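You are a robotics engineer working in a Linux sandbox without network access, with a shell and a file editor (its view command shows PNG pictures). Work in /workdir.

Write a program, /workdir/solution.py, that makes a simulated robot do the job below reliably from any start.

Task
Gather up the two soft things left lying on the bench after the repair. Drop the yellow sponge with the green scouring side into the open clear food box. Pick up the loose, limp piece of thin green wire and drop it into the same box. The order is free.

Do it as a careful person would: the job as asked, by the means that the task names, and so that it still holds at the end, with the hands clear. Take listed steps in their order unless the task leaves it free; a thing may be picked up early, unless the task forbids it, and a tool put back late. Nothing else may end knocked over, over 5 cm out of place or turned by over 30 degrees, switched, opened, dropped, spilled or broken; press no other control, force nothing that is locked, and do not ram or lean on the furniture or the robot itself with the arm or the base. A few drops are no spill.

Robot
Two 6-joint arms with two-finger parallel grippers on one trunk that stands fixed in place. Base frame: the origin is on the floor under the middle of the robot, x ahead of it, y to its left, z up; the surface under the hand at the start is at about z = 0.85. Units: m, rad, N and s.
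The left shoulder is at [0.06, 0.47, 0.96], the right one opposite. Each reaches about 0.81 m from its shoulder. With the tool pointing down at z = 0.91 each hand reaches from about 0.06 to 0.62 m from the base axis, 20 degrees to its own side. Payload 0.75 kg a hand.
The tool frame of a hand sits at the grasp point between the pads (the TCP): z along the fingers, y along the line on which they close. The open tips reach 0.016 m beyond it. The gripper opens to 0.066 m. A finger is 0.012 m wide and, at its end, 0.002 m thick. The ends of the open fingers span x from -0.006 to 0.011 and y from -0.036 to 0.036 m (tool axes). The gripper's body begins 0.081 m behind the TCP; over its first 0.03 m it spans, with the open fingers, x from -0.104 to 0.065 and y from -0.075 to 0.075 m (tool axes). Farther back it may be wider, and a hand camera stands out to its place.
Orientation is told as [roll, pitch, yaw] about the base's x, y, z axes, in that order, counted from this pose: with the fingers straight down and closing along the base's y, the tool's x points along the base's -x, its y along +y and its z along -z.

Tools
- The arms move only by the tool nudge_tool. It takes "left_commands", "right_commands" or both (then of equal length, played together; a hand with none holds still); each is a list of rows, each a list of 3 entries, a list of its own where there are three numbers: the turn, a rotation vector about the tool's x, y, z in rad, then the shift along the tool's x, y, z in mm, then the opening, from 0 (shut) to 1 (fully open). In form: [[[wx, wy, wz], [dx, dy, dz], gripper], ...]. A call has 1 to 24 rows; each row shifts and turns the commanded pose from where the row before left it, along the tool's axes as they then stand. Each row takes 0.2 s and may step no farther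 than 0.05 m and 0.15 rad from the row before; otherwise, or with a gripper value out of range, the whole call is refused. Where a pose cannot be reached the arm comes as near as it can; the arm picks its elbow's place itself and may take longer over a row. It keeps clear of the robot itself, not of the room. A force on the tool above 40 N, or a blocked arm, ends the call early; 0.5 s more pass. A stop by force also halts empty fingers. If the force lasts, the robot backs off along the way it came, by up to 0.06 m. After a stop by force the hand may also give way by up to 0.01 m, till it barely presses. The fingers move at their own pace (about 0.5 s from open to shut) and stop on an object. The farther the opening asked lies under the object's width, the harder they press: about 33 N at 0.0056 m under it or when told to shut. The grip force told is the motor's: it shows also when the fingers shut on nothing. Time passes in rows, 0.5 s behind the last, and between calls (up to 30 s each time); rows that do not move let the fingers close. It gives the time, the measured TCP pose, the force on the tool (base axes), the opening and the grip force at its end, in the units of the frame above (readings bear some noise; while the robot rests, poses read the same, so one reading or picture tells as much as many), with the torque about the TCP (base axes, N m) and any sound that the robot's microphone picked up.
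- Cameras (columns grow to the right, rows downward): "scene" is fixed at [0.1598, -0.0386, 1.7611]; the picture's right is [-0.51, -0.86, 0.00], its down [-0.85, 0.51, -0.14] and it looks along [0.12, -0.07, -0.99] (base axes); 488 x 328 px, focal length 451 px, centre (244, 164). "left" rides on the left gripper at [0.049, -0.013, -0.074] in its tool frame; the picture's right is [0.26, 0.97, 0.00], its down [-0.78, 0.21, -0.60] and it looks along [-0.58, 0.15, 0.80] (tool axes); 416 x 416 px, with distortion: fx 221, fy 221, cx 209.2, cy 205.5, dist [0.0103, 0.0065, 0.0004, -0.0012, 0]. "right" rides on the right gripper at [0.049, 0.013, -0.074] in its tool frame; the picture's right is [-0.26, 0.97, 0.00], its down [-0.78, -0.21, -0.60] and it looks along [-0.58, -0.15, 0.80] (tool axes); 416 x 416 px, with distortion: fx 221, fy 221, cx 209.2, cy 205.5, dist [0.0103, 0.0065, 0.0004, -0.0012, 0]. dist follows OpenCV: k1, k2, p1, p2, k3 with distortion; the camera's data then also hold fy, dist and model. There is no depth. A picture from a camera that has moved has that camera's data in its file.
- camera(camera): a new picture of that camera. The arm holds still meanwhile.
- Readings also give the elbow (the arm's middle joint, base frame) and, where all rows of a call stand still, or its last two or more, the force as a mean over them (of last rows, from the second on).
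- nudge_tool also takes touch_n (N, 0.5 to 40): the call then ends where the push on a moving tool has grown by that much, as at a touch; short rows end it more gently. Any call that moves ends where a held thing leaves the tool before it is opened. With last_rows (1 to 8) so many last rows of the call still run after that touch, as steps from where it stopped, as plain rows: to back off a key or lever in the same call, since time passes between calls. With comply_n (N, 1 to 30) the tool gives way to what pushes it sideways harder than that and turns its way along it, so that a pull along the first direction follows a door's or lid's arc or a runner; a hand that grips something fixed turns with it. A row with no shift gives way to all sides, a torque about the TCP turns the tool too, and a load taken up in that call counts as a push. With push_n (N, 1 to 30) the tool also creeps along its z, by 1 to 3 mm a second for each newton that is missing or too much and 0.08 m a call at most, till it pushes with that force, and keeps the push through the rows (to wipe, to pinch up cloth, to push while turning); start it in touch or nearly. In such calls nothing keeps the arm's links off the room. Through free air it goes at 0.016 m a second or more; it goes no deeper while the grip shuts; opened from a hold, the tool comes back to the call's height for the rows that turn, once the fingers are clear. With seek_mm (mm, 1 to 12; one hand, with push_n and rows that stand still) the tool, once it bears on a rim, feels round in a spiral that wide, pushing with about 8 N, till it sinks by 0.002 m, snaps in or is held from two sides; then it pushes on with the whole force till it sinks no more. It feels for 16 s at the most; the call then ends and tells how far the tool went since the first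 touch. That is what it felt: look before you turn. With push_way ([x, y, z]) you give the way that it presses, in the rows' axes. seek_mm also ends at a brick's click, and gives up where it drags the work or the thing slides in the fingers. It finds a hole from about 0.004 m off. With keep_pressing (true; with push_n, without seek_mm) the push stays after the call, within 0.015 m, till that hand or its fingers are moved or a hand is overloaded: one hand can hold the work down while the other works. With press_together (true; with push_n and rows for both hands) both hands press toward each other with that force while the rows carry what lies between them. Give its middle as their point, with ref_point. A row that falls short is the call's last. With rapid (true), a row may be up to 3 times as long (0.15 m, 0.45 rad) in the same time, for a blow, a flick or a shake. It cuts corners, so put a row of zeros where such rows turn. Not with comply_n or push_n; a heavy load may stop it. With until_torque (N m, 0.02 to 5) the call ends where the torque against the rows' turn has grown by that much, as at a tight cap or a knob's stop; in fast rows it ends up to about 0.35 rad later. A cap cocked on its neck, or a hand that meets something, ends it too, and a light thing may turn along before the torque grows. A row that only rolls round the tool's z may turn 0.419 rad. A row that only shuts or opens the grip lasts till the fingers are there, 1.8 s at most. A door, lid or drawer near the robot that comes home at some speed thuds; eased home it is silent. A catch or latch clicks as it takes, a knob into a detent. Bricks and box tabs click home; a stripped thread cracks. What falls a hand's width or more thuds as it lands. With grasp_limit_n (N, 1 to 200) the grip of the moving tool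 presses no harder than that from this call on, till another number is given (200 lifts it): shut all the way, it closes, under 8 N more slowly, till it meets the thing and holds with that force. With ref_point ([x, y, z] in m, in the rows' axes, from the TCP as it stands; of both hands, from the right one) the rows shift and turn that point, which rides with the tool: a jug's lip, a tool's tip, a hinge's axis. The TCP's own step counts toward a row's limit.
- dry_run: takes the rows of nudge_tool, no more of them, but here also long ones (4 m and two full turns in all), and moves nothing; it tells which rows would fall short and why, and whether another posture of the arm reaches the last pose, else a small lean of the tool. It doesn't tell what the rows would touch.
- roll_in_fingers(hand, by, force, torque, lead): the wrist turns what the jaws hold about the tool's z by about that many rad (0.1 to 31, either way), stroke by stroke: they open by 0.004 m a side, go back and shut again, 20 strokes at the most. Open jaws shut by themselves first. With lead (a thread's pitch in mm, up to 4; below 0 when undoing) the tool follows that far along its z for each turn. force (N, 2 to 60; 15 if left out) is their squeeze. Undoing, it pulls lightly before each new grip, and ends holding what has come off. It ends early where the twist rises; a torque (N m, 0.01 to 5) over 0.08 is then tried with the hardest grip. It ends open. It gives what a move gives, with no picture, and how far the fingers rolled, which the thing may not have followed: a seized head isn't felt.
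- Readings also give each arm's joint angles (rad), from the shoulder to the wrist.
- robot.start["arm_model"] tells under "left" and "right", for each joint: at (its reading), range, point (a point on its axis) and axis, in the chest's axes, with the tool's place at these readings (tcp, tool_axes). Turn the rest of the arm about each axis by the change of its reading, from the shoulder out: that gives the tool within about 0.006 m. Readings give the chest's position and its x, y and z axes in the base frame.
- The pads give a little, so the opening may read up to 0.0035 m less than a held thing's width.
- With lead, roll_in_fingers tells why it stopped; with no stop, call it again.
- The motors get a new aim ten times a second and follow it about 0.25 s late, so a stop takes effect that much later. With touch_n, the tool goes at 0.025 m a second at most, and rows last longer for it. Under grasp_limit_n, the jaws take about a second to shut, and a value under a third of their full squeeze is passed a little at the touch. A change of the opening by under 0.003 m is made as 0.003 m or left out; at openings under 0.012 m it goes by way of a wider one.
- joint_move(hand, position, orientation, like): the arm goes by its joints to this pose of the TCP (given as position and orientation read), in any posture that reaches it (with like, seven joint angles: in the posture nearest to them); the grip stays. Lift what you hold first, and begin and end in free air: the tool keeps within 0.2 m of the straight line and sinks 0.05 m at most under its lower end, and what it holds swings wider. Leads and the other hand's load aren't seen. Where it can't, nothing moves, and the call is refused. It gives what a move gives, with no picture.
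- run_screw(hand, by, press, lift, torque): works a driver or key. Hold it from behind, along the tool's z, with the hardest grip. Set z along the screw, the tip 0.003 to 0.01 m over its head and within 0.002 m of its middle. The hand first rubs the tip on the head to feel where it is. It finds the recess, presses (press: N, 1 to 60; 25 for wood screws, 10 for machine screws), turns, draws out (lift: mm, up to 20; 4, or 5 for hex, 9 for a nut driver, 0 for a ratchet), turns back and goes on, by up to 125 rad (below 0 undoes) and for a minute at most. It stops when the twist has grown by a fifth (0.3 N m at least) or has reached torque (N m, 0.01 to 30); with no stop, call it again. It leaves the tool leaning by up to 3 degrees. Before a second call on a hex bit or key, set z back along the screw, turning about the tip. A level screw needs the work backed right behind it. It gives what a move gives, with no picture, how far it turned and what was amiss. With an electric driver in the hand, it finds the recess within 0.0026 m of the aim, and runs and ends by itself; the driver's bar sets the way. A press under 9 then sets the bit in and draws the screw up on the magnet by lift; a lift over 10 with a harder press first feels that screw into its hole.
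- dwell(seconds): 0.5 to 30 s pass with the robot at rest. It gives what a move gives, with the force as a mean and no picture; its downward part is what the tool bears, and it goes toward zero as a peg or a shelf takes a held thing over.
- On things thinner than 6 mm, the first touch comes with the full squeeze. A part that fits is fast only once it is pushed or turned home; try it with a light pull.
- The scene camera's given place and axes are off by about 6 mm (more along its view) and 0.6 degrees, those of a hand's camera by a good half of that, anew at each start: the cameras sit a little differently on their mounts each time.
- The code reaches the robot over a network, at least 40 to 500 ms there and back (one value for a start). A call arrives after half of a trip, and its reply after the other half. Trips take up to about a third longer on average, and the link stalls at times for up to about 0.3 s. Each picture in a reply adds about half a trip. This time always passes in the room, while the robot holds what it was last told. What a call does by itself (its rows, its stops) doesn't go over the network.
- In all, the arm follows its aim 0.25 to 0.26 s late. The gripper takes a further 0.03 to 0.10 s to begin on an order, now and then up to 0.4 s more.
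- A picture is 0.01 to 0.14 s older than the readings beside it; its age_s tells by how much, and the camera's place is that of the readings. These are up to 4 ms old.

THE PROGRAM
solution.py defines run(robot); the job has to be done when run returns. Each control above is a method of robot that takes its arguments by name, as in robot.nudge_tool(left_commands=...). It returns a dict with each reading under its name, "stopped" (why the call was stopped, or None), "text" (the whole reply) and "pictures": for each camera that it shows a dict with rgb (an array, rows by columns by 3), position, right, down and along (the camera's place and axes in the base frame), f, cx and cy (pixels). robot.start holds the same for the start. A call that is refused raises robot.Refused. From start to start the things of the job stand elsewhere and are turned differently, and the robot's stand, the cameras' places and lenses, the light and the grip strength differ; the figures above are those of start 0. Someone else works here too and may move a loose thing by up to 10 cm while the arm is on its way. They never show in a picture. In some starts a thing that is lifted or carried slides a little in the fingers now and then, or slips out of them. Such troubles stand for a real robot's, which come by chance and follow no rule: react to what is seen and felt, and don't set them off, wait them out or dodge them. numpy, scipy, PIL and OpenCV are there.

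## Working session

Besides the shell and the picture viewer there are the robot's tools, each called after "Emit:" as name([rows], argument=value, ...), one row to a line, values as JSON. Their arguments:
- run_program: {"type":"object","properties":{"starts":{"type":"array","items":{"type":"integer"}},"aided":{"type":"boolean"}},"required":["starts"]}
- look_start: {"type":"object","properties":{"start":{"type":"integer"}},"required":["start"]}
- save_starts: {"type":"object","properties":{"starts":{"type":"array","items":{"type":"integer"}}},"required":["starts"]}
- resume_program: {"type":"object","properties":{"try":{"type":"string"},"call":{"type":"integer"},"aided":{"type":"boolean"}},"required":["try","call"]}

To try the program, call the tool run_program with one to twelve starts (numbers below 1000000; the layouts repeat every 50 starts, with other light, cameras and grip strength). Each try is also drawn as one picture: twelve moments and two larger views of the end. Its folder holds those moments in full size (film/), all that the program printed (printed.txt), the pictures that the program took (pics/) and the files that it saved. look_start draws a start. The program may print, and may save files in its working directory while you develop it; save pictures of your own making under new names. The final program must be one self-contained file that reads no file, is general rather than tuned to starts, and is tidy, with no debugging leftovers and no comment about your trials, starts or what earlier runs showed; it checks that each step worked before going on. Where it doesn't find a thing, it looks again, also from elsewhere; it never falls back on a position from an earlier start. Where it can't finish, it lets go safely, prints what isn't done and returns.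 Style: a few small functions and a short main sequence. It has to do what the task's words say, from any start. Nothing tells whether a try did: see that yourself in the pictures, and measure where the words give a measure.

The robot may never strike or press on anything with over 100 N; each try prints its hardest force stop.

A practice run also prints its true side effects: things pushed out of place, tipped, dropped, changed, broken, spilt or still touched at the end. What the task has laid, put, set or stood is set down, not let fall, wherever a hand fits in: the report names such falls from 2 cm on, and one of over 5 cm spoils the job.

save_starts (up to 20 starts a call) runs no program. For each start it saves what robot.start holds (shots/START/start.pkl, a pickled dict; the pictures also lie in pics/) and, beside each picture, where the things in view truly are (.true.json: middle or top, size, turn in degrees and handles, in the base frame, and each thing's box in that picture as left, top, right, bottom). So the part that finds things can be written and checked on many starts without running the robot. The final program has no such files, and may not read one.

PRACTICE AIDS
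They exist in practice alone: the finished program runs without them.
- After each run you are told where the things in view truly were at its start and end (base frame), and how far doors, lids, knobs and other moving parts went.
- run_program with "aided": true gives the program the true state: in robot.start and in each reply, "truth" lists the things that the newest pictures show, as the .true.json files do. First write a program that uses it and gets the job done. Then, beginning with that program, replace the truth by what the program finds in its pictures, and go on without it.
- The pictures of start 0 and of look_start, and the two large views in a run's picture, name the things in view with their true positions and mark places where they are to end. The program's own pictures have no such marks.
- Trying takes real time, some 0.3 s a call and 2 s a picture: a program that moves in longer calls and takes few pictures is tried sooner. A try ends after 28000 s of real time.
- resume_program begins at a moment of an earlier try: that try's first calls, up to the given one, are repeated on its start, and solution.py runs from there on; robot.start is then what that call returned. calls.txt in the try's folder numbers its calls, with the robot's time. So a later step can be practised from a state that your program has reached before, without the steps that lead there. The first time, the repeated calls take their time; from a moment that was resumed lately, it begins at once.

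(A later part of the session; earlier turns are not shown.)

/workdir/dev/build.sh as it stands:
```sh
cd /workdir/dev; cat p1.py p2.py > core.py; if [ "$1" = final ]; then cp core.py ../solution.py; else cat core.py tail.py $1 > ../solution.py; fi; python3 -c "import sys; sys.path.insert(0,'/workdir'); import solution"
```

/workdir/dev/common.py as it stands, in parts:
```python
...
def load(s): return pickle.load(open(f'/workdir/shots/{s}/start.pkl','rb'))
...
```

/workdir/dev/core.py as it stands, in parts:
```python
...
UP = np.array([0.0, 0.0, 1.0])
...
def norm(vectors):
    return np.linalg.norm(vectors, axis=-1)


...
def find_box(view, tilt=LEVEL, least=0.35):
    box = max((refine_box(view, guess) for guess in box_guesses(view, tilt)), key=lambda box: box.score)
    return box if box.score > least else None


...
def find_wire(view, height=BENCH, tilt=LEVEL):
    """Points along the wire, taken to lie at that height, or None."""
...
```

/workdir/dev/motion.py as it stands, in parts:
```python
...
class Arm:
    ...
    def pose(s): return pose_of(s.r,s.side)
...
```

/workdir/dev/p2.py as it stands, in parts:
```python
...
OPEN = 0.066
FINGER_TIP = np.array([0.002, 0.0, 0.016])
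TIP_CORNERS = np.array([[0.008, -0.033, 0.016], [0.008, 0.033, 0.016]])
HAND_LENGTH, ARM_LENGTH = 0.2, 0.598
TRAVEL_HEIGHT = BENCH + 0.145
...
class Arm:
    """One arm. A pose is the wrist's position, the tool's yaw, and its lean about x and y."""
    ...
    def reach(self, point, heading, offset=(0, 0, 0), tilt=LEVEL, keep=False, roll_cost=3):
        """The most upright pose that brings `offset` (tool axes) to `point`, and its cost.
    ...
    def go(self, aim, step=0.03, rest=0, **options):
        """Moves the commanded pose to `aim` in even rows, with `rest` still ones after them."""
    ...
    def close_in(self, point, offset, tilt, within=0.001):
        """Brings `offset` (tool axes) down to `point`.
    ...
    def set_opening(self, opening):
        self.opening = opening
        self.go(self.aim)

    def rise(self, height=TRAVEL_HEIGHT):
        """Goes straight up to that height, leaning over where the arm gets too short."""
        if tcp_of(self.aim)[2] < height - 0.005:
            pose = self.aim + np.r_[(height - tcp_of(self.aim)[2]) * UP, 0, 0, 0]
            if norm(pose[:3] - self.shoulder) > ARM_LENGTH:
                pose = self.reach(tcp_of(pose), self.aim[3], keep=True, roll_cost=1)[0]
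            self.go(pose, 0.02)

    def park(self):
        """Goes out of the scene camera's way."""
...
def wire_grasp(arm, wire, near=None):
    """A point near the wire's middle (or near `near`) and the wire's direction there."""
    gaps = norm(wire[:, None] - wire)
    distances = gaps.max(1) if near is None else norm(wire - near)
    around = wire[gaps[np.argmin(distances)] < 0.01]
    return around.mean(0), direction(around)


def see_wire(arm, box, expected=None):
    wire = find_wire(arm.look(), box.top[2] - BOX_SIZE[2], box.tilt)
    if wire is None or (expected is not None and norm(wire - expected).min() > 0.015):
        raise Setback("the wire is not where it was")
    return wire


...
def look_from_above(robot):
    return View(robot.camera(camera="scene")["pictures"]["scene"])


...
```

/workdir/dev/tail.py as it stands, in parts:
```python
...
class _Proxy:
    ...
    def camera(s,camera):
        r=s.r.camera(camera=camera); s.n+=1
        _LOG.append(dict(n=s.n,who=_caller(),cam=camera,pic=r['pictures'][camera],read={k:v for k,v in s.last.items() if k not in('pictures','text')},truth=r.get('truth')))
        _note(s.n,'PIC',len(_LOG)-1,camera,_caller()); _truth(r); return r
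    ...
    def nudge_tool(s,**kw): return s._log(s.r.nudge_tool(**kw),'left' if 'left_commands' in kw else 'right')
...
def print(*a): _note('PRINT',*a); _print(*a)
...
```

Emit:
run_program(starts=[4,1,2,7,9,12], aided=true)

```text
start 4: the program ran to its end; ended at 104 s after 76 calls; force stops 0; side effects: none; picture: runs/011_start4/film.png
truly, at the start (base frame, m): sponge middle [0.326, -0.251, 0.866]; food box middle [0.46, 0.059, 0.88], turned 150.0 degrees; green wire middle [0.513, -0.068, 0.851]
truly, at the end (base frame, m): sponge middle [0.326, -0.251, 0.866]; food box middle [0.46, 0.06, 0.88], turned 151.0 degrees; green wire middle [0.501, -0.048, 0.852]; front left wheel middle [0.687, -0.002, 0.88], turned to -0.0 degrees (shut 0.0, open 360.0); suspension arm middle [0.714, 0.021, 0.874], turned to -0.0 degrees (shut 0.0, open 7.0); servo lead middle [0.72, -0.063, 0.861], turned to -0.0 degrees (shut 0.0, open 50.0); rally car chassis middle [0.803, -0.01, 0.911], turned -39.0 degrees; steering knuckle middle [0.768, 0.097, 0.881], turned to 0.0 degrees (shut 0.0, open 16.0); front right wheel middle [0.773, 0.102, 0.88], turned to 0.0 degrees (shut 0.0, open 360.0); rally car shell middle [0.752, -0.193, 0.89], turned -27.0 degrees; motor fan middle [0.828, -0.06, 0.895], turned to -0.0 degrees (shut 0.0, open 360.0); rear left wheel middle [0.826, -0.116, 0.88], turned to -0.0 degrees (shut 0.0, open 360.0); battery strap middle [0.859, 0.036, 0.881], turned to -0.0 degrees (shut 180.0, open 0.0); battery lead middle [0.866, 0.019, 0.882], turned to -0.0 degrees (shut 0.0, open 30.0); pickup wheel middle [0.839, 0.13, 0.878], turned to -0.0 degrees (shut 0.0, open 360.0); pickup wheel middle [0.743, 0.256, 0.878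], turned to -0.0 degrees (shut 0.0, open 360.0)
truly, parts that move: steering wheel turns from 0 (shut) to 90 (open) degrees: 45 at the start, 45 to 45 on the way, 45 at the end; front left wheel turns from 0 (shut) to 360 (open) degrees: -0 at the start, -0 to -0 on the way, -0 at the end; servo lead turns from 0 (shut) to 50 (open) degrees: -0 at the start, -0 to -0 on the way, -0 at the end; servo lead turns from 0 (shut) to 50 (open) degrees: 0 at the start, 0 to 0 on the way, 0 at the end; suspension arm turns from 0 (shut) to 7 (open) degrees: -0 at the start, -0 to -0 on the way, -0 at the end; motor fan turns from 0 (shut) to 360 (open) degrees: -0 at the start, -0 to -0 on the way, -0 at the end; rear left wheel turns from 0 (shut) to 360 (open) degrees: -0 at the start, -0 to -0 on the way, -0 at the end; steering knuckle turns from 0 (shut) to 16 (open) degrees: 0 at the start, 0 to 0 on the way, 0 at the end

start 1: the program ran to its end; ended at 90 s after 67 calls; force stops 0; side effects: green wire is still touched; picture: runs/011_start1/film.png
truly, at the start (base frame, m): sponge middle [0.394, -0.33, 0.866]; food box middle [0.381, -0.017, 0.88], turned 140.0 degrees; green wire middle [0.513, -0.218, 0.851]; front left wheel middle [0.687, -0.152, 0.88], turned to -0.0 degrees (shut 0.0, open 360.0)
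truly, at the end (base frame, m): sponge middle [0.394, -0.33, 0.866]; food box middle [0.381, -0.017, 0.88], turned 140.0 degrees; green wire middle [0.461, -0.238, 0.967]; front left wheel middle [0.687, -0.152, 0.88], turned to -0.0 degrees (shut 0.0, open 360.0); rally car shell middle [0.752, -0.343, 0.89], turned -27.0 degrees; rally car chassis middle [0.803, -0.16, 0.911], turned -39.0 degrees; steering knuckle middle [0.768, -0.053, 0.881], turned to 0.0 degrees (shut 0.0, open 16.0); front right wheel middle [0.773, -0.048, 0.88], turned to 0.0 degrees (shut 0.0, open 360.0); battery strap middle [0.859, -0.114, 0.881], turned to -0.0 degrees (shut 180.0, open 0.0); battery lead middle [0.866, -0.131, 0.882], turned to -0.0 degrees (shut 0.0, open 30.0); pickup wheel middle [0.839, -0.02, 0.878], turned to -0.0 degrees (shut 0.0, open 360.0); spare wheel middle [0.565, 0.735, 0.863], turned -50.0 degrees; pickup wheel middle [0.743, 0.106, 0.878], turned to -0.0 degrees (shut 0.0, open 360.0)
truly, parts that move: front left wheel turns from 0 (shut) to 360 (open) degrees: -0 at the start, -0 to -0 on the way, -0 at the end; throttle slider slides from 0 (shut) to 40 (open) mm: -0 at the start, -0 to -0 on the way, -0 at the end; transmitter power switch slides from 0 (shut) to 12 (open) mm: 0 at the start, 0 to 0 on the way, 0 at the end; steering wheel turns from 0 (shut) to 90 (open) degrees: 45 at the start, 45 to 45 on the way, 45 at the end; servo lead turns from 0 (shut) to 50 (open) degrees: -0 at the start, -0 to -0 on the way, -0 at the end; servo lead turns from 0 (shut) to 50 (open) degrees: 0 at the start, 0 to 0 on the way, 0 at the end; suspension arm turns from 0 (shut) to 7 (open) degrees: -0 at the start, -0 to -0 on the way, -0 at the end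; steering knuckle turns from 0 (shut) to 16 (open) degrees: 0 at the start, 0 to 0 on the way, 0 at the end

start 2: the program ran to its end; ended at 111 s after 79 calls; force stops 2, the hardest at 40 N; side effects: none; picture: runs/011_start2/film.png
truly, at the start (base frame, m): sponge middle [0.357, -0.137, 0.866]; food box middle [0.471, 0.025, 0.88], turned 51.0 degrees; green wire middle [0.563, -0.118, 0.851]
truly, at the end (base frame, m): sponge middle [0.357, -0.137, 0.866]; food box middle [0.471, 0.025, 0.88], turned 51.0 degrees; green wire middle [0.607, -0.174, 0.851]; front left wheel middle [0.737, -0.052, 0.88], turned to -0.0 degrees (shut 0.0, open 360.0); servo lead middle [0.77, -0.113, 0.861], turned to -0.0 degrees (shut 0.0, open 50.0); servo lead middle [0.801, -0.087, 0.891], turned to -0.0 degrees (shut 0.0, open 50.0); suspension arm middle [0.764, -0.029, 0.874], turned to -0.0 degrees (shut 0.0, open 7.0); rally car shell middle [0.802, -0.243, 0.89], turned -27.0 degrees; rally car chassis middle [0.853, -0.06, 0.911], turned -39.0 degrees; rear left wheel middle [0.876, -0.166, 0.88], turned to -0.0 degrees (shut 0.0, open 360.0); motor fan middle [0.878, -0.11, 0.895], turned to -0.0 degrees (shut 0.0, open 360.0); suspension arm middle [0.902, -0.142, 0.872], turned to -0.0 degrees (shut 0.0, open 7.0); battery pack middle [0.873, -0.035, 0.871], turned 141.0 degrees; steering knuckle middle [0.818, 0.047, 0.881], turned to 0.0 degrees (shut 0.0, open 16.0); front right wheel middle [0.823, 0.052, 0.88], turned to 0.0 degrees (shut 0.0, open 360.0); battery lead middle [0.916, -0.031, 0.882], turned to -0.0 degrees (shut 0.0, open 30.0)
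truly, parts that move: front left wheel turns from 0 (shut) to 360 (open) degrees: -0 at the start, -0 to -0 on the way, -0 at the end; servo lead turns from 0 (shut) to 50 (open) degrees: -0 at the start, -0 to -0 on the way, -0 at the end; suspension arm turns from 0 (shut) to 7 (open) degrees: -0 at the start, -0 to -0 on the way, -0 at the end; servo lead turns from 0 (shut) to 50 (open) degrees: -0 at the start, -0 to -0 on the way, -0 at the end; motor fan turns from 0 (shut) to 360 (open) degrees: -0 at the start, -0 to -0 on the way, -0 at the end; rear left wheel turns from 0 (shut) to 360 (open) degrees: -0 at the start, -0 to -0 on the way, -0 at the end; steering knuckle turns from 0 (shut) to 16 (open) degrees: 0 at the start, 0 to 0 on the way, 0 at the end; front right wheel turns from 0 (shut) to 360 (open) degrees: 0 at the start, 0 to 0 on the way, 0 at the end

start 7: the program ran to its end; ended at 138 s after 90 calls; force stops 0; side effects: none; picture: runs/011_start7/film.png
truly, at the start (base frame, m): sponge middle [0.471, -0.352, 0.866]; food box middle [0.443, -0.02, 0.88], turned 74.0 degrees; green wire middle [0.563, -0.218, 0.851]
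truly, at the end (base frame, m): sponge middle [0.471, -0.352, 0.866]; food box middle [0.443, -0.02, 0.88], turned 74.0 degrees; green wire middle [0.594, -0.198, 0.852]; front left wheel middle [0.737, -0.152, 0.88], turned to -0.0 degrees (shut 0.0, open 360.0); M3 by 10 screw middle [0.613, -0.035, 0.852], turned 40.0 degrees; suspension arm middle [0.764, -0.128, 0.874], turned to -0.0 degrees (shut 0.0, open 7.0); M3 by 8 screw middle [0.626, -0.018, 0.852], turned -70.0 degrees; suspension arm middle [0.805, -0.079, 0.874], turned to -0.0 degrees (shut 0.0, open 7.0); rally car chassis middle [0.853, -0.16, 0.911], turned -39.0 degrees; steering knuckle middle [0.818, -0.053, 0.881], turned to 0.0 degrees (shut 0.0, open 16.0); rally car shell middle [0.802, -0.343, 0.89], turned -27.0 degrees; front right wheel middle [0.823, -0.048, 0.88], turned to 0.0 degrees (shut 0.0, open 360.0); battery pack middle [0.873, -0.135, 0.871], turned 141.0 degrees; battery strap middle [0.909, -0.114, 0.881], turned to -0.0 degrees (shut 180.0, open 0.0); battery lead middle [0.916, -0.131, 0.882], turned to -0.0 degrees (shut 0.0, open 30.0); pickup wheel middle [0.889, -0.02, 0.878], turned to -0.0 degrees (shut 0.0, open 360.0)
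truly, parts that move: front left wheel turns from 0 (shut) to 360 (open) degrees: -0 at the start, -0 to -0 on the way, -0 at the end; servo lead turns from 0 (shut) to 50 (open) degrees: -0 at the start, -0 to -0 on the way, -0 at the end; suspension arm turns from 0 (shut) to 7 (open) degrees: -0 at the start, -0 to -0 on the way, -0 at the end; suspension arm turns from 0 (shut) to 7 (open) degrees: -0 at the start, -0 to -0 on the way, -0 at the end; motor fan turns from 0 (shut) to 360 (open) degrees: -0 at the start, -0 to -0 on the way, -0 at the end; rear left wheel turns from 0 (shut) to 360 (open) degrees: -0 at the start, -0 to -0 on the way, -0 at the end; steering knuckle turns from 0 (shut) to 16 (open) degrees: 0 at the start, 0 to 0 on the way, 0 at the end; front right wheel turns from 0 (shut) to 360 (open) degrees: 0 at the start, 0 to 0 on the way, 0 at the end

start 9: the program ran to its end; ended at 44 s after 28 calls; force stops 1, the hardest at 40 N; side effects: green wire is still touched; picture: runs/011_start9/film.png
truly, at the start (base frame, m): sponge middle [0.421, -0.337, 0.866]; food box middle [0.381, 0.115, 0.88], turned -81.0 degrees; green wire middle [0.563, -0.118, 0.851]; throttle slider middle [0.637, -0.492, 0.892], slid to -0.0 (shut 0.0, open 0.04); transmitter power switch middle [0.645, -0.538, 0.892], slid to 0.0 (shut 0.0, open 0.012)
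truly, at the end (base frame, m): sponge middle [0.421, -0.337, 0.866]; food box middle [0.381, 0.115, 0.88], turned -81.0 degrees; green wire middle [0.59, -0.127, 0.972]; front left wheel middle [0.737, -0.052, 0.88], turned to -0.0 degrees (shut 0.0, open 360.0); servo lead middle [0.785, -0.105, 0.888], turned to 0.0 degrees (shut 0.0, open 50.0); servo lead middle [0.771, -0.113, 0.861], turned to -0.0 degrees (shut 0.0, open 50.0); M3 by 10 screw middle [0.613, 0.065, 0.852], turned 40.0 degrees; M3 by 8 screw middle [0.626, 0.082, 0.852], turned -70.0 degrees; rally car chassis middle [0.853, -0.06, 0.911], turned -39.0 degrees; rally car shell middle [0.802, -0.243, 0.89], turned -27.0 degrees; motor fan middle [0.878, -0.11, 0.895], turned to -0.0 degrees (shut 0.0, open 360.0); front right wheel middle [0.823, 0.052, 0.88], turned to 0.0 degrees (shut 0.0, open 360.0); rear left wheel middle [0.876, -0.166, 0.88], turned to -0.0 degrees (shut 0.0, open 360.0); suspension arm middle [0.902, -0.142, 0.872], turned to -0.0 degrees (shut 0.0, open 7.0); pickup wheel middle [0.889, 0.08, 0.878], turned to -0.0 degrees (shut 0.0, open 360.0); pickup wheel middle [0.793, 0.206, 0.878], turned to -0.0 degrees (shut 0.0, open 360.0)
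truly, parts that move: throttle slider slides from 0 (shut) to 40 (open) mm: -0 at the start, -0 to -0 on the way, -0 at the end; transmitter power switch slides from 0 (shut) to 12 (open) mm: 0 at the start, 0 to 0 on the way, 0 at the end; front left wheel turns from 0 (shut) to 360 (open) degrees: -0 at the start, -0 to -0 on the way, -0 at the end; front right wheel turns from 0 (shut) to 360 (open) degrees: 0 at the start, 0 to 0 on the way, 0 at the end; pickup wheel turns from 0 (shut) to 360 (open) degrees: -0 at the start, -0 to -0 on the way, -0 at the end; pickup wheel turns from 0 (shut) to 360 (open) degrees: -0 at the start, -0 to -0 on the way, -0 at the end; servo lead turns from 0 (shut) to 50 (open) degrees: -0 at the start, -0 to -0 on the way, -0 at the end; servo lead turns from 0 (shut) to 50 (open) degrees: 0 at the start, 0 to 0 on the way, 0 at the end
tion.py", line 673, in _run
    except Setback as e: out.append(mode+':'+str(e)[-45:]); arm.rise()
                                                            ~~~~~~~~^^
  File "solution.py", line 405, in rise
    self.go(pose, 0.02)
    ~~~~~~~^^^^^^^^^^^^
  File "solution.py", line 380, in go
    raise Setback(f"the {self.side} arm stopped short: {reply['stopped'] or 'out of reach'}")
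<run_path>.Setback: the right arm stopped short: stopped in row 5 (right hand): the force on the tool passed its limit at 40 N (the readings are from after the stop); the commanded pose is now the measured one

start 12: the program ran to its end; ended at 144 s after 99 calls; force stops 0; side effects: none; picture: runs/011_start12/film.png
truly, at the start (base frame, m): sponge middle [0.448, -0.282, 0.866]; food box middle [0.351, -0.019, 0.88], turned -124.0 degrees; green wire middle [0.463, -0.168, 0.851]; marker cone middle [0.515, -0.825, 0.871], turned -67.0 degrees; steering wheel middle [0.557, -0.65, 0.894], turned to 45.0 degrees (shut 0.0, open 90.0); marker cone middle [0.555, -0.755, 0.871], turned -90.0 degrees; transmitter power switch middle [0.545, -0.588, 0.892], slid to 0.0 (shut 0.0, open 0.012); throttle slider middle [0.537, -0.542, 0.892], slid to -0.0 (shut 0.0, open 0.04); marker cone middle [0.565, -0.865, 0.871], turned -44.0 degrees; radio transmitter middle [0.596, -0.6, 0.893], turned -90.0 degrees; marker cone middle [0.53, -0.985, 0.871], turned -21.0 degrees; battery pack middle [0.674, -0.794, 0.863], turned 4.0 degrees; battery pack middle [0.652, -0.577, 0.874], turned -90.0 degrees; battery pack middle [0.663, -0.844, 0.863], turned -5.0 degrees; steel battery tray middle [0.67, -0.86, 0.866], turned -90.0 degrees
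truly, at the end (base frame, m): sponge middle [0.448, -0.282, 0.866]; food box middle [0.351, -0.019, 0.88], turned -124.0 degrees; green wire middle [0.474, -0.212, 0.853]; front left wheel middle [0.637, -0.102, 0.88], turned to -0.0 degrees (shut 0.0, open 360.0); suspension arm middle [0.664, -0.079, 0.874], turned to -0.0 degrees (shut 0.0, open 7.0); rally car shell middle [0.702, -0.293, 0.89], turned -27.0 degrees; rally car chassis middle [0.753, -0.11, 0.911], turned -39.0 degrees; rear left wheel middle [0.776, -0.216, 0.88], turned to -0.0 degrees (shut 0.0, open 360.0); motor fan middle [0.778, -0.16, 0.895], turned to -0.0 degrees (shut 0.0, open 360.0); suspension arm middle [0.705, -0.029, 0.874], turned to -0.0 degrees (shut 0.0, open 7.0); steering knuckle middle [0.718, -0.003, 0.881], turned to 0.0 degrees (shut 0.0, open 16.0); suspension arm middle [0.802, -0.192, 0.872], turned to -0.0 degrees (shut 0.0, open 7.0); throttle slider middle [0.537, -0.542, 0.892], slid to -0.0 (shut 0.0, open 0.04); battery pack middle [0.773, -0.085, 0.871], turned 141.0 degrees; front right wheel middle [0.723, 0.002, 0.88], turned to 0.0 degrees (shut 0.0, open 360.0); battery lead middle [0.816, -0.081, 0.882], turned to -0.0 degrees (shut 0.0, open 30.0)
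truly, parts that move: steering wheel turns from 0 (shut) to 90 (open) degrees: 45 at the start, 45 to 45 on the way, 45 at the end; transmitter power switch slides from 0 (shut) to 12 (open) mm: 0 at the start, 0 to 0 on the way, 0 at the end; throttle slider slides from 0 (shut) to 40 (open) mm: -0 at the start, -0 to -0 on the way, -0 at the end; front left wheel turns from 0 (shut) to 360 (open) degrees: -0 at the start, -0 to -0 on the way, -0 at the end; suspension arm turns from 0 (shut) to 7 (open) degrees: -0 at the start, -0 to -0 on the way, -0 at the end; suspension arm turns from 0 (shut) to 7 (open) degrees: -0 at the start, -0 to -0 on the way, -0 at the end; steering knuckle turns from 0 (shut) to 16 (open) degrees: 0 at the start, 0 to 0 on the way, 0 at the end; motor fan turns from 0 (shut) to 360 (open) degrees: -0 at the start, -0 to -0 on the way, -0 at the end
```

```bash
cd /workdir/runs; for d in 011_*; do echo -n "$d "; cat $d/res.txt; done
```

```text
011_start1 A:held 0.0mm 24N | B:held 1.2mm 16N | C:held 0.0mm 26N | A:held/STUCK 0.0mm 26N
011_start12 A:held 0.0mm 27N | B:held 1.7mm 3N | C:held 0.0mm 28N | A:held 0.0mm 25N | B:MISS 0.0mm 0N | C:held 0.0mm 27N
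011_start2 A:held 0.0mm 16N | B:held 1.1mm 12N | C:held 0.7mm 22N | A:the right arm stopped short: out of reach | B:); the commanded pose is now the measured one | C:); the commanded pose is now the measured one
011_start4 A:held 0.0mm 20N | B:the right arm stopped short: out of reach | C:held 0.0mm 19N | A:held 0.8mm 24N | B:held 0.0mm 21N | C:the right arm stopped short: out of reach
011_start7 A:held 0.0mm 26N | B:held 0.0mm 27N | C:held 0.0mm 30N | A:held 0.0mm 24N | B:the right arm stopped short: out of reach | C:held 0.0mm 26N
011_start9 cat: 011_start9/res.txt: No such file or directory
```

```bash
cd /workdir; cat > solution.py <<'EOF'
def run(robot):
    N=lambda g,n=1,**k: robot.nudge_tool(right_commands=[[[0,0,0],[0,0,0],g/66]]*n,**k)
    f=lambda r:f"{r['right_finger_gap']*1000:.1f}/{r['right_grasp_force']:.0f}"
    o=[]
    for g in (5,3,2.5,2,1.7,1.4,1.2,1,0.5):
        N(20); o.append(f"{g}:{f(N(g))},{f(N(g,8))}")
    print(' '.join(o)); o=[]
    for lim in (2,5,10):
        for g in (0,1.4):
            N(20,grasp_limit_n=lim); o.append(f"L{lim} {g}:{f(N(g))},{f(N(g,8))}")
    print(' '.join(o))
EOF
```

```text
(no output)
```

Emit:
run_program(starts=[0,7], aided=true)

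```text
start 0: the program ran to its end; ended at 77 s after 45 calls; force stops 0; side effects: none; picture: runs/012_start0/film.png
truly, at the start (base frame, m): sponge middle [0.412, -0.216, 0.866]; food box middle [0.344, -0.074, 0.88], turned -15.0 degrees; green wire middle [0.513, -0.168, 0.851]
truly, at the end (base frame, m): sponge middle [0.412, -0.216, 0.866]; food box middle [0.344, -0.074, 0.88], turned -15.0 degrees; green wire middle [0.513, -0.168, 0.851]
5:5.5/0,5.5/0 3:3.0/0,3.0/0 2.5:1.9/0,1.9/0 2:1.9/0,1.9/0 1.7:1.7/0,1.7/0 1.4:1.4/0,1.4/0 1.2:0.0/23,0.0/24 1:0.0/26,0.0/25 0.5:0.0/26,0.0/25
L2 0:0.0/5,0.0/5 L2 1.4:2.0/0,2.0/0 L5 0:0.0/20,0.0/20 L5 1.4:2.0/0,2.0/0 L10 0:0.0/6,0.0/7 L10 1.4:2.0/0,2.0/0

start 7: the program ran to its end; ended at 70 s after 45 calls; force stops 0; side effects: none; picture: runs/012_start7/film.png
truly, at the start (base frame, m): sponge middle [0.471, -0.352, 0.866]; food box middle [0.443, -0.02, 0.88], turned 74.0 degrees; green wire middle [0.563, -0.218, 0.851]
truly, at the end (base frame, m): sponge middle [0.471, -0.352, 0.866]; food box middle [0.443, -0.02, 0.88], turned 74.0 degrees; green wire middle [0.563, -0.218, 0.851]
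5:4.2/0,4.2/0 3:2.5/0,2.5/0 2.5:2.8/0,2.8/0 2:1.7/0,1.7/0 1.7:1.7/0,1.7/0 1.4:1.4/0,1.4/0 1.2:0.0/24,0.0/24 1:0.0/26,0.0/26 0.5:0.0/25,0.0/26
L2 0:0.0/19,0.0/19 L2 1.4:2.0/0,2.0/0 L5 0:0.0/19,0.0/20 L5 1.4:2.0/0,2.0/0 L10 0:0.0/6,0.0/6 L10 1.4:2.0/0,2.0/0
```

```bash
cd /workdir/dev; sed -i 's/HAND_LENGTH, ARM_LENGTH = 0.2, 0.598/HAND_LENGTH, ARM_LENGTH = 0.2, 0.588/' p2.py; cat > e8.py <<'EOF'

def _tw(robot,arm):
    r=robot.camera(camera='right'); return [(np.array(x['centre']),x['top_z']) for x in r['truth'] if x['name']=='green wire'] or [(np.zeros(3),0)]
def _run(robot):
    arms=[Arm(robot,'left'),Arm(robot,'right')]; arm=arms[1]
    for a in arms: a.park()
    scene=look_from_above(robot); rough,wire=find_box(scene),find_wire(scene)
    box=rough._replace(top=np.r_[rough.top[:2],0.91]); out=[]; home=wire_grasp(arm,wire); wire0=wire
    f=lambda:f"{arm.gap*1000:.1f}/{arm.grip:.1f}"
    for k in range(12):
        try:
            arm.opening=OPEN
            arm.go(arm.reach(*wire_grasp(arm,wire0),(-0.035,0,0.14))[0])
            wire=see_wire(arm,box); point,heading=wire_grasp(arm,wire); arm.opening=0.02
            arm.go(arm.reach(point+0.045*UP,heading,FINGER_TIP,box.tilt,True,3)[0])
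            for c in (0.014,):
                point,_=wire_grasp(arm,see_wire(arm,box,point),point); arm.close_in(point+c*UP,FINGER_TIP,box.tilt,0.002)
            arm.go(arm.aim,rest=8,push_n=3)
            arm.opening=0.00135
            arm.go(arm.aim,rest=5,push_n=3); g=f(); lean=np.degrees(norm(arm.pose[4:]))
            arm.aim=np.r_[arm.aim[:2],arm.pose[2]-0.01,arm.aim[3:]]
            arm.rise(); arm.go(arm.aim+[-.08,-.05,0,0.6,0,0],0.02); arm.go(arm.aim+[.08,.05,0,-0.6,0,0],0.02); g+='>'+f()
            held=_tw(robot,arm)[0][0][2]>0.9
            arm.go(arm.reach(home[0]+0.03*UP,home[1],FINGER_TIP,box.tilt,True,3)[0]); arm.set_opening(0.03); arm.rise()
            stuck=_tw(robot,arm)[0][0][2]>0.9
            out.append(f"{'' if held else 'MISS '}{'STUCK ' if stuck else ''}{g} {lean:.0f}d")
            if stuck: break
        except Setback as e: out.append(str(e)[23:90]); arm.opening=0.03; arm.rise()
    open('res.txt','w').write(' | '.join(out)+'\n')
    arm.park(); look_from_above(robot)
EOF
sh build.sh e8.py
```

```text
(no output)
```

Emit:
run_program(starts=[1,9,4], aided=true)

```text
start 1: the program ran to its end; ended at 249 s after 202 calls; force stops 0; side effects: none; picture: runs/013_start1/film.png
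truly, at the start (base frame, m): sponge middle [0.394, -0.33, 0.866]; food box middle [0.381, -0.017, 0.88], turned 140.0 degrees; green wire middle [0.513, -0.218, 0.851]; front left wheel middle [0.687, -0.152, 0.88], turned to -0.0 degrees (shut 0.0, open 360.0)
truly, at the end (base frame, m): sponge middle [0.394, -0.33, 0.866]; food box middle [0.381, -0.017, 0.88], turned 140.0 degrees; green wire middle [0.543, -0.197, 0.851]; throttle slider middle [0.587, -0.592, 0.892], slid to -0.0 (shut 0.0, open 0.04); transmitter power switch middle [0.595, -0.638, 0.892], slid to 0.0 (shut 0.0, open 0.012); steering wheel middle [0.607, -0.7, 0.894], turned to 45.0 degrees (shut 0.0, open 90.0)
truly, parts that move: front left wheel turns from 0 (shut) to 360 (open) degrees: -0 at the start, -0 to -0 on the way, -0 at the end; throttle slider slides from 0 (shut) to 40 (open) mm: -0 at the start, -0 to -0 on the way, -0 at the end; transmitter power switch slides from 0 (shut) to 12 (open) mm: 0 at the start, 0 to 0 on the way, 0 at the end; steering wheel turns from 0 (shut) to 90 (open) degrees: 45 at the start, 45 to 45 on the way, 45 at the end; servo lead turns from 0 (shut) to 50 (open) degrees: -0 at the start, -0 to -0 on the way, -0 at the end; servo lead turns from 0 (shut) to 50 (open) degrees: 0 at the start, 0 to 0 on the way, 0 at the end; suspension arm turns from 0 (shut) to 7 (open) degrees: -0 at the start, -0 to -0 on the way, -0 at the end; steering knuckle turns from 0 (shut) to 16 (open) degrees: 0 at the start, 0 to 0 on the way, 0 at the end

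start 9: the program ran to its end; ended at 45 s after 30 calls; force stops 1, the hardest at 40 N; side effects: none; picture: runs/013_start9/film.png
truly, at the start (base frame, m): sponge middle [0.421, -0.337, 0.866]; food box middle [0.381, 0.115, 0.88], turned -81.0 degrees; green wire middle [0.563, -0.118, 0.851]; throttle slider middle [0.637, -0.492, 0.892], slid to -0.0 (shut 0.0, open 0.04); transmitter power switch middle [0.645, -0.538, 0.892], slid to 0.0 (shut 0.0, open 0.012)
truly, at the end (base frame, m): sponge middle [0.421, -0.337, 0.866]; food box middle [0.381, 0.115, 0.88], turned -81.0 degrees; green wire middle [0.551, -0.099, 0.852]; front left wheel middle [0.737, -0.052, 0.88], turned to -0.0 degrees (shut 0.0, open 360.0); rally car chassis middle [0.853, -0.06, 0.911], turned -39.0 degrees; front right wheel middle [0.823, 0.052, 0.88], turned to 0.0 degrees (shut 0.0, open 360.0); rally car shell middle [0.802, -0.243, 0.89], turned -27.0 degrees; rear left wheel middle [0.876, -0.166, 0.88], turned to -0.0 degrees (shut 0.0, open 360.0); pickup wheel middle [0.889, 0.08, 0.878], turned to -0.0 degrees (shut 0.0, open 360.0); pickup wheel middle [0.793, 0.206, 0.878], turned to -0.0 degrees (shut 0.0, open 360.0); model pickup middle [0.886, 0.178, 0.892], turned -53.0 degrees; pickup shell middle [0.901, 0.159, 0.906], turned -53.0 degrees
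truly, parts that move: throttle slider slides from 0 (shut) to 40 (open) mm: -0 at the start, -0 to -0 on the way, -0 at the end; transmitter power switch slides from 0 (shut) to 12 (open) mm: 0 at the start, 0 to 0 on the way, 0 at the end; front left wheel turns from 0 (shut) to 360 (open) degrees: -0 at the start, -0 to -0 on the way, -0 at the end; front right wheel turns from 0 (shut) to 360 (open) degrees: 0 at the start, 0 to 0 on the way, 0 at the end; pickup wheel turns from 0 (shut) to 360 (open) degrees: -0 at the start, -0 to -0 on the way, -0 at the end; servo lead turns from 0 (shut) to 50 (open) degrees: -0 at the start, -0 to -0 on the way, -0 at the end; servo lead turns from 0 (shut) to 50 (open) degrees: 0 at the start, 0 to 0 on the way, 0 at the end; suspension arm turns from 0 (shut) to 7 (open) degrees: -0 at the start, -0 to -0 on the way, -0 at the end
in _run
    except Setback as e: out.append(str(e)[23:90]); arm.opening=0.03; arm.rise()
                                                                      ~~~~~~~~^^
  File "solution.py", line 405, in rise
    self.go(pose, 0.02)
    ~~~~~~~^^^^^^^^^^^^
  File "solution.py", line 380, in go
    raise Setback(f"the {self.side} arm stopped short: {reply['stopped'] or 'out of reach'}")
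<run_path>.Setback: the right arm stopped short: stopped in row 4 (right hand): the force on the tool passed its limit at 40 N (the readings are from after the stop); the commanded pose is now the measured one

start 4: the program ran to its end; ended at 262 s after 194 calls; force stops 0; side effects: none; picture: runs/013_start4/film.png
truly, at the start (base frame, m): sponge middle [0.326, -0.251, 0.866]; food box middle [0.46, 0.059, 0.88], turned 150.0 degrees; green wire middle [0.513, -0.068, 0.851]
truly, at the end (base frame, m): sponge middle [0.326, -0.251, 0.866]; food box middle [0.463, 0.118, 0.88], turned 149.0 degrees; green wire middle [0.528, -0.071, 0.853]; transmitter power switch middle [0.595, -0.488, 0.892], slid to 0.0 (shut 0.0, open 0.012); throttle slider middle [0.587, -0.442, 0.892], slid to -0.0 (shut 0.0, open 0.04); steering wheel middle [0.607, -0.55, 0.894], turned to 45.0 degrees (shut 0.0, open 90.0); marker cone middle [0.605, -0.655, 0.871], turned -90.0 degrees
truly, parts that move: steering wheel turns from 0 (shut) to 90 (open) degrees: 45 at the start, 45 to 45 on the way, 45 at the end; front left wheel turns from 0 (shut) to 360 (open) degrees: -0 at the start, -0 to -0 on the way, -0 at the end; servo lead turns from 0 (shut) to 50 (open) degrees: -0 at the start, -0 to -0 on the way, -0 at the end; servo lead turns from 0 (shut) to 50 (open) degrees: 0 at the start, 0 to 0 on the way, 0 at the end; suspension arm turns from 0 (shut) to 7 (open) degrees: -0 at the start, -0 to -0 on the way, -0 at the end; rear left wheel turns from 0 (shut) to 360 (open) degrees: -0 at the start, -0 to -0 on the way, -0 at the end; motor fan turns from 0 (shut) to 360 (open) degrees: -0 at the start, -0 to -0 on the way, -0 at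 the end; steering knuckle turns from 0 (shut) to 16 (open) degrees: 0 at the start, 0 to 0 on the way, 0 at the end
```

```bash
cd /workdir/runs; for d in 013_*; do echo -n "$d "; cat $d/res.txt; done
```

```text
013_start1 2.9/1.3>1.9/2.4 1d | 1.9/4.9>1.9/3.1 0d | 2.2/2.4>1.9/2.6 0d | 1.9/3.7>1.9/3.5 0d | hort: stopped in row 3 (right hand): the held thing left the tool;  | 2.2/3.7>1.9/2.9 1d | 2.2/2.6>1.9/2.6 1d | 1.9/3.4>1.9/3.0 1d | 1.9/1.7>1.9/1.7 1d | 1.9/4.2>1.9/3.9 1d | 1.9/2.3>1.9/2.7 1d | 1.9/2.5>1.9/2.9 1d
013_start4 1.7/0.4>0.0/19.9 13d | 1.8/3.2>1.7/3.2 11d | 2.0/3.3>1.9/2.7 11d | 2.8/1.0>1.9/3.0 10d | hort: out of reach | 2.0/0.6>1.8/1.0 15d | 2.3/0.5>2.0/1.1 11d | 1.8/3.4>1.7/2.8 13d | 2.0/2.8>1.9/1.7 14d | 1.8/3.4>1.7/2.8 13d | 1.9/1.9>1.9/1.6 12d | 0.0/21.0>0.0/23.2 14d
013_start9 cat: 013_start9/res.txt: No such file or directory
```

```bash
cd /workdir/runs; grep -v PIC 013_start9/notes.txt | sed -n '9,40p' | cut -c1-165; grep -n -B3 -A1 'out of reach' 013_start4/notes.txt | cut -c1-230; grep -n -B4 -A3 'left the tool' 013_start1/notes.txt | cut -c1-150; grep -n 'food box' 013_start4/notes.txt | head; python3 -c "
import pickle
for e in pickle.load(open('013_start9/log.pkl','rb')): print(e['n'],e['read']['right_joint angles'],e['read']['right_ft_force'])"
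```

```text
     find_wire n44 mid[557 -96 850] span109
6 t10.7 r  [ 509.9 -130.8  975.6] [ 0 -7 42] Fz -8.5 gap 0.066 0.0  
     find_wire n201 mid[ 566 -116  850] span116
8 t12.7 r  [ 559.8 -109.2  902.4] [  0 -14  38] Fz 4.3 gap 0.0198 0.1  
     find_wire n187 mid[ 564 -114  850] span115
10 t14.1 r close_in [ 561.9 -108.3  891.2] [  0 -14  38] Fz 5.6 gap 0.0198 0.0  
11 t14.9 r close_in [ 560.4 -109.5  878.4] [  0 -14  38] Fz 4.7 gap 0.0198 0.0  
12 t17.4 r  [ 563.  -107.9  868.5] [  0 -14  37] Fz 9.4 gap 0.0198 0.1  
13 t20.5 r  [ 566.8 -107.1  869.1] [  0 -15  37] Fz 6.8 gap 0.0022 1.1  
      TRUE green wire (0.569, -0.12, 0.856) 0.869
14 t22.9 r rise [ 567.4 -106.2  959.9] [  0 -18  36] Fz -9.8 gap 0.0015 2.3  
      TRUE green wire (0.57, -0.117, 0.934) 0.942
15 t24.6 r  [ 488.8 -155.4  976.3] [-11 -16  72] Fz 2.3 gap 0.0015 2.7  
      TRUE green wire (0.499, -0.165, 0.952) 0.958
16 t26.4 r  [ 564.7 -105.1  990.2] [  0 -21  37] Fz -9.8 gap 0.0015 2.6  
      TRUE green wire (0.569, -0.115, 0.964) 0.972
18 t28.4 r  [553.7 -93.2 893. ] [  0 -13  42] Fz 0.6 gap 0.0015 2.1  
      TRUE green wire (0.556, -0.105, 0.868) 0.875
19 t30.0 r set_opening [554.1 -93.1 892.6] [  0 -13  42] Fz 4.5 gap 0.0298 0.1  
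      TRUE green wire (0.556, -0.104, 0.852) 0.852
20 t32.1 r rise [555.  -88.5 961. ] [  0 -18  42] Fz -3.7 gap 0.0298 0.1  
22 t33.7 r  [ 518.1 -122.2  959.3] [ 0 -6 42] Fz 4.1 gap 0.0657 0.2  
     find_wire n193 mid[ 558 -101  850] span112
24 t35.6 r  [554.7 -94.6 906.6] [  0 -14  37] Fz 1.6 gap 0.0198 0.0  
     find_wire n187 mid[558 -98 850] span113
26 t36.9 r close_in [554.7 -90.7 889.6] [  1 -14  37] Fz 6.0 gap 0.0198 0.1  
27 t37.8 r close_in [551.5 -91.9 879.2] [  1 -13  37] Fz 0.3 gap 0.0198 0.0  
28 t40.3 r  [554.5 -89.3 868.6] [  1 -13  36] Fz 8.2 gap 0.0198 0.0  
29 t43.5 r  [559.4 -91.8 868.9] [  1 -14  36] Fz 2.8 gap 0.0019 0.1 stopped in row 6 (right hand): the held thing left the tool; the commanded pose is now the measur
      TRUE green wire (0.558, -0.107, 0.853) 0.855
30 t44.8 r rise [558.5 -93.8 885.3] [  0 -15  36] Fz -3.7 gap 0.0301 0.0 stopped in row 4 (right hand): the force on the tool passed its limit at 40 N (the readings 
      TRUE green wire (0.551, -0.099, 0.852) 0.855
116-73 t99.9 r  [526.3 -62.9 868.3] [ 0 -8 32] Fz 15.1 gap 0.0208 0.5  
117-74 t102.6 r  [529.2 -63.9 868.4] [ 0 -9 32] Fz 10.4 gap 0.0022 0.6  
118-      TRUE green wire (0.52, -0.077, 0.853) 0.862
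119:75 t105.4 r rise [527.7 -61.9 951.4] [  1 -13  32] Fz -4.0 gap 0.0006 23.9  ['right hand out of reach, approached as far as the arm can: row 7 (row 7: the arm is stretched; short by 0.018 m and 0.017 rad)']
120-      TRUE green wire (0.518, -0.076, 0.931) 0.938
118-76 t93.2 r close_in [ 545.8 -208.   892.2] [-2 -1 65] Fz 5.6 gap 0.0206 0.0  
119-77 t94.3 r close_in [ 543.7 -209.1  884. ] [-1 -1 65] Fz 4.4 gap 0.0206 0.0  
120-78 t95.1 r close_in [ 541.5 -210.1  879.9] [-1  0 64] Fz 3.4 gap 0.0206 0.0  
121-79 t97.5 r  [ 542.1 -210.3  865.9] [-1  0 64] Fz 16.9 gap 0.0211 1.6  
122:80 t98.8 r  [ 539.  -207.5  866. ] [ 0  0 65] Fz 0.3 gap 0.0019 1.9 stopped in row 3 (right hand): the held thing left the tool; the commanded pos
123-      TRUE green wire (0.534, -0.199, 0.851) 0.851
124-81 t101.0 r rise [ 538.6 -207.7  977.3] [ 0 -1 64] Fz -7.3 gap 0.0302 0.0  
125-82 t102.2 r  [ 502.3 -225.   979. ] [ 0  1 44] Fz 4.4 gap 0.066 0.2  
2:      TRUE food box (0.46, 0.059, 0.88) 150.0 0
31:      TRUE food box (0.463, 0.118, 0.88) 149.0 0
5 [-0.466, -0.499, 0.0, 1.916, 0.002, 1.733, -0.764] [6.3, -6.1, 8.9]
7 [0.642, 0.71, 0.0, 0.775, 0.012, 1.536, -0.096] [-22.5, -17.8, -8.5]
9 [0.623, 0.878, 0.0, 0.724, 0.007, 1.3, -0.035] [7.6, 4.5, 4.3]
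17 [0.625, 0.798, 0.0, 0.606, 0.005, 1.375, -0.016] [-29.6, -19.5, -9.8]
21 [0.648, 0.86, 0.0, 0.576, 0.028, 1.395, -0.084] [9.3, 8.3, -3.7]
23 [0.646, 0.808, 0.0, 0.648, 0.012, 1.59, -0.094] [29.7, 23.5, 4.1]
25 [0.649, 0.92, 0.0, 0.632, 0.0, 1.358, 0.002] [-8.5, -6.6, 1.6]
```

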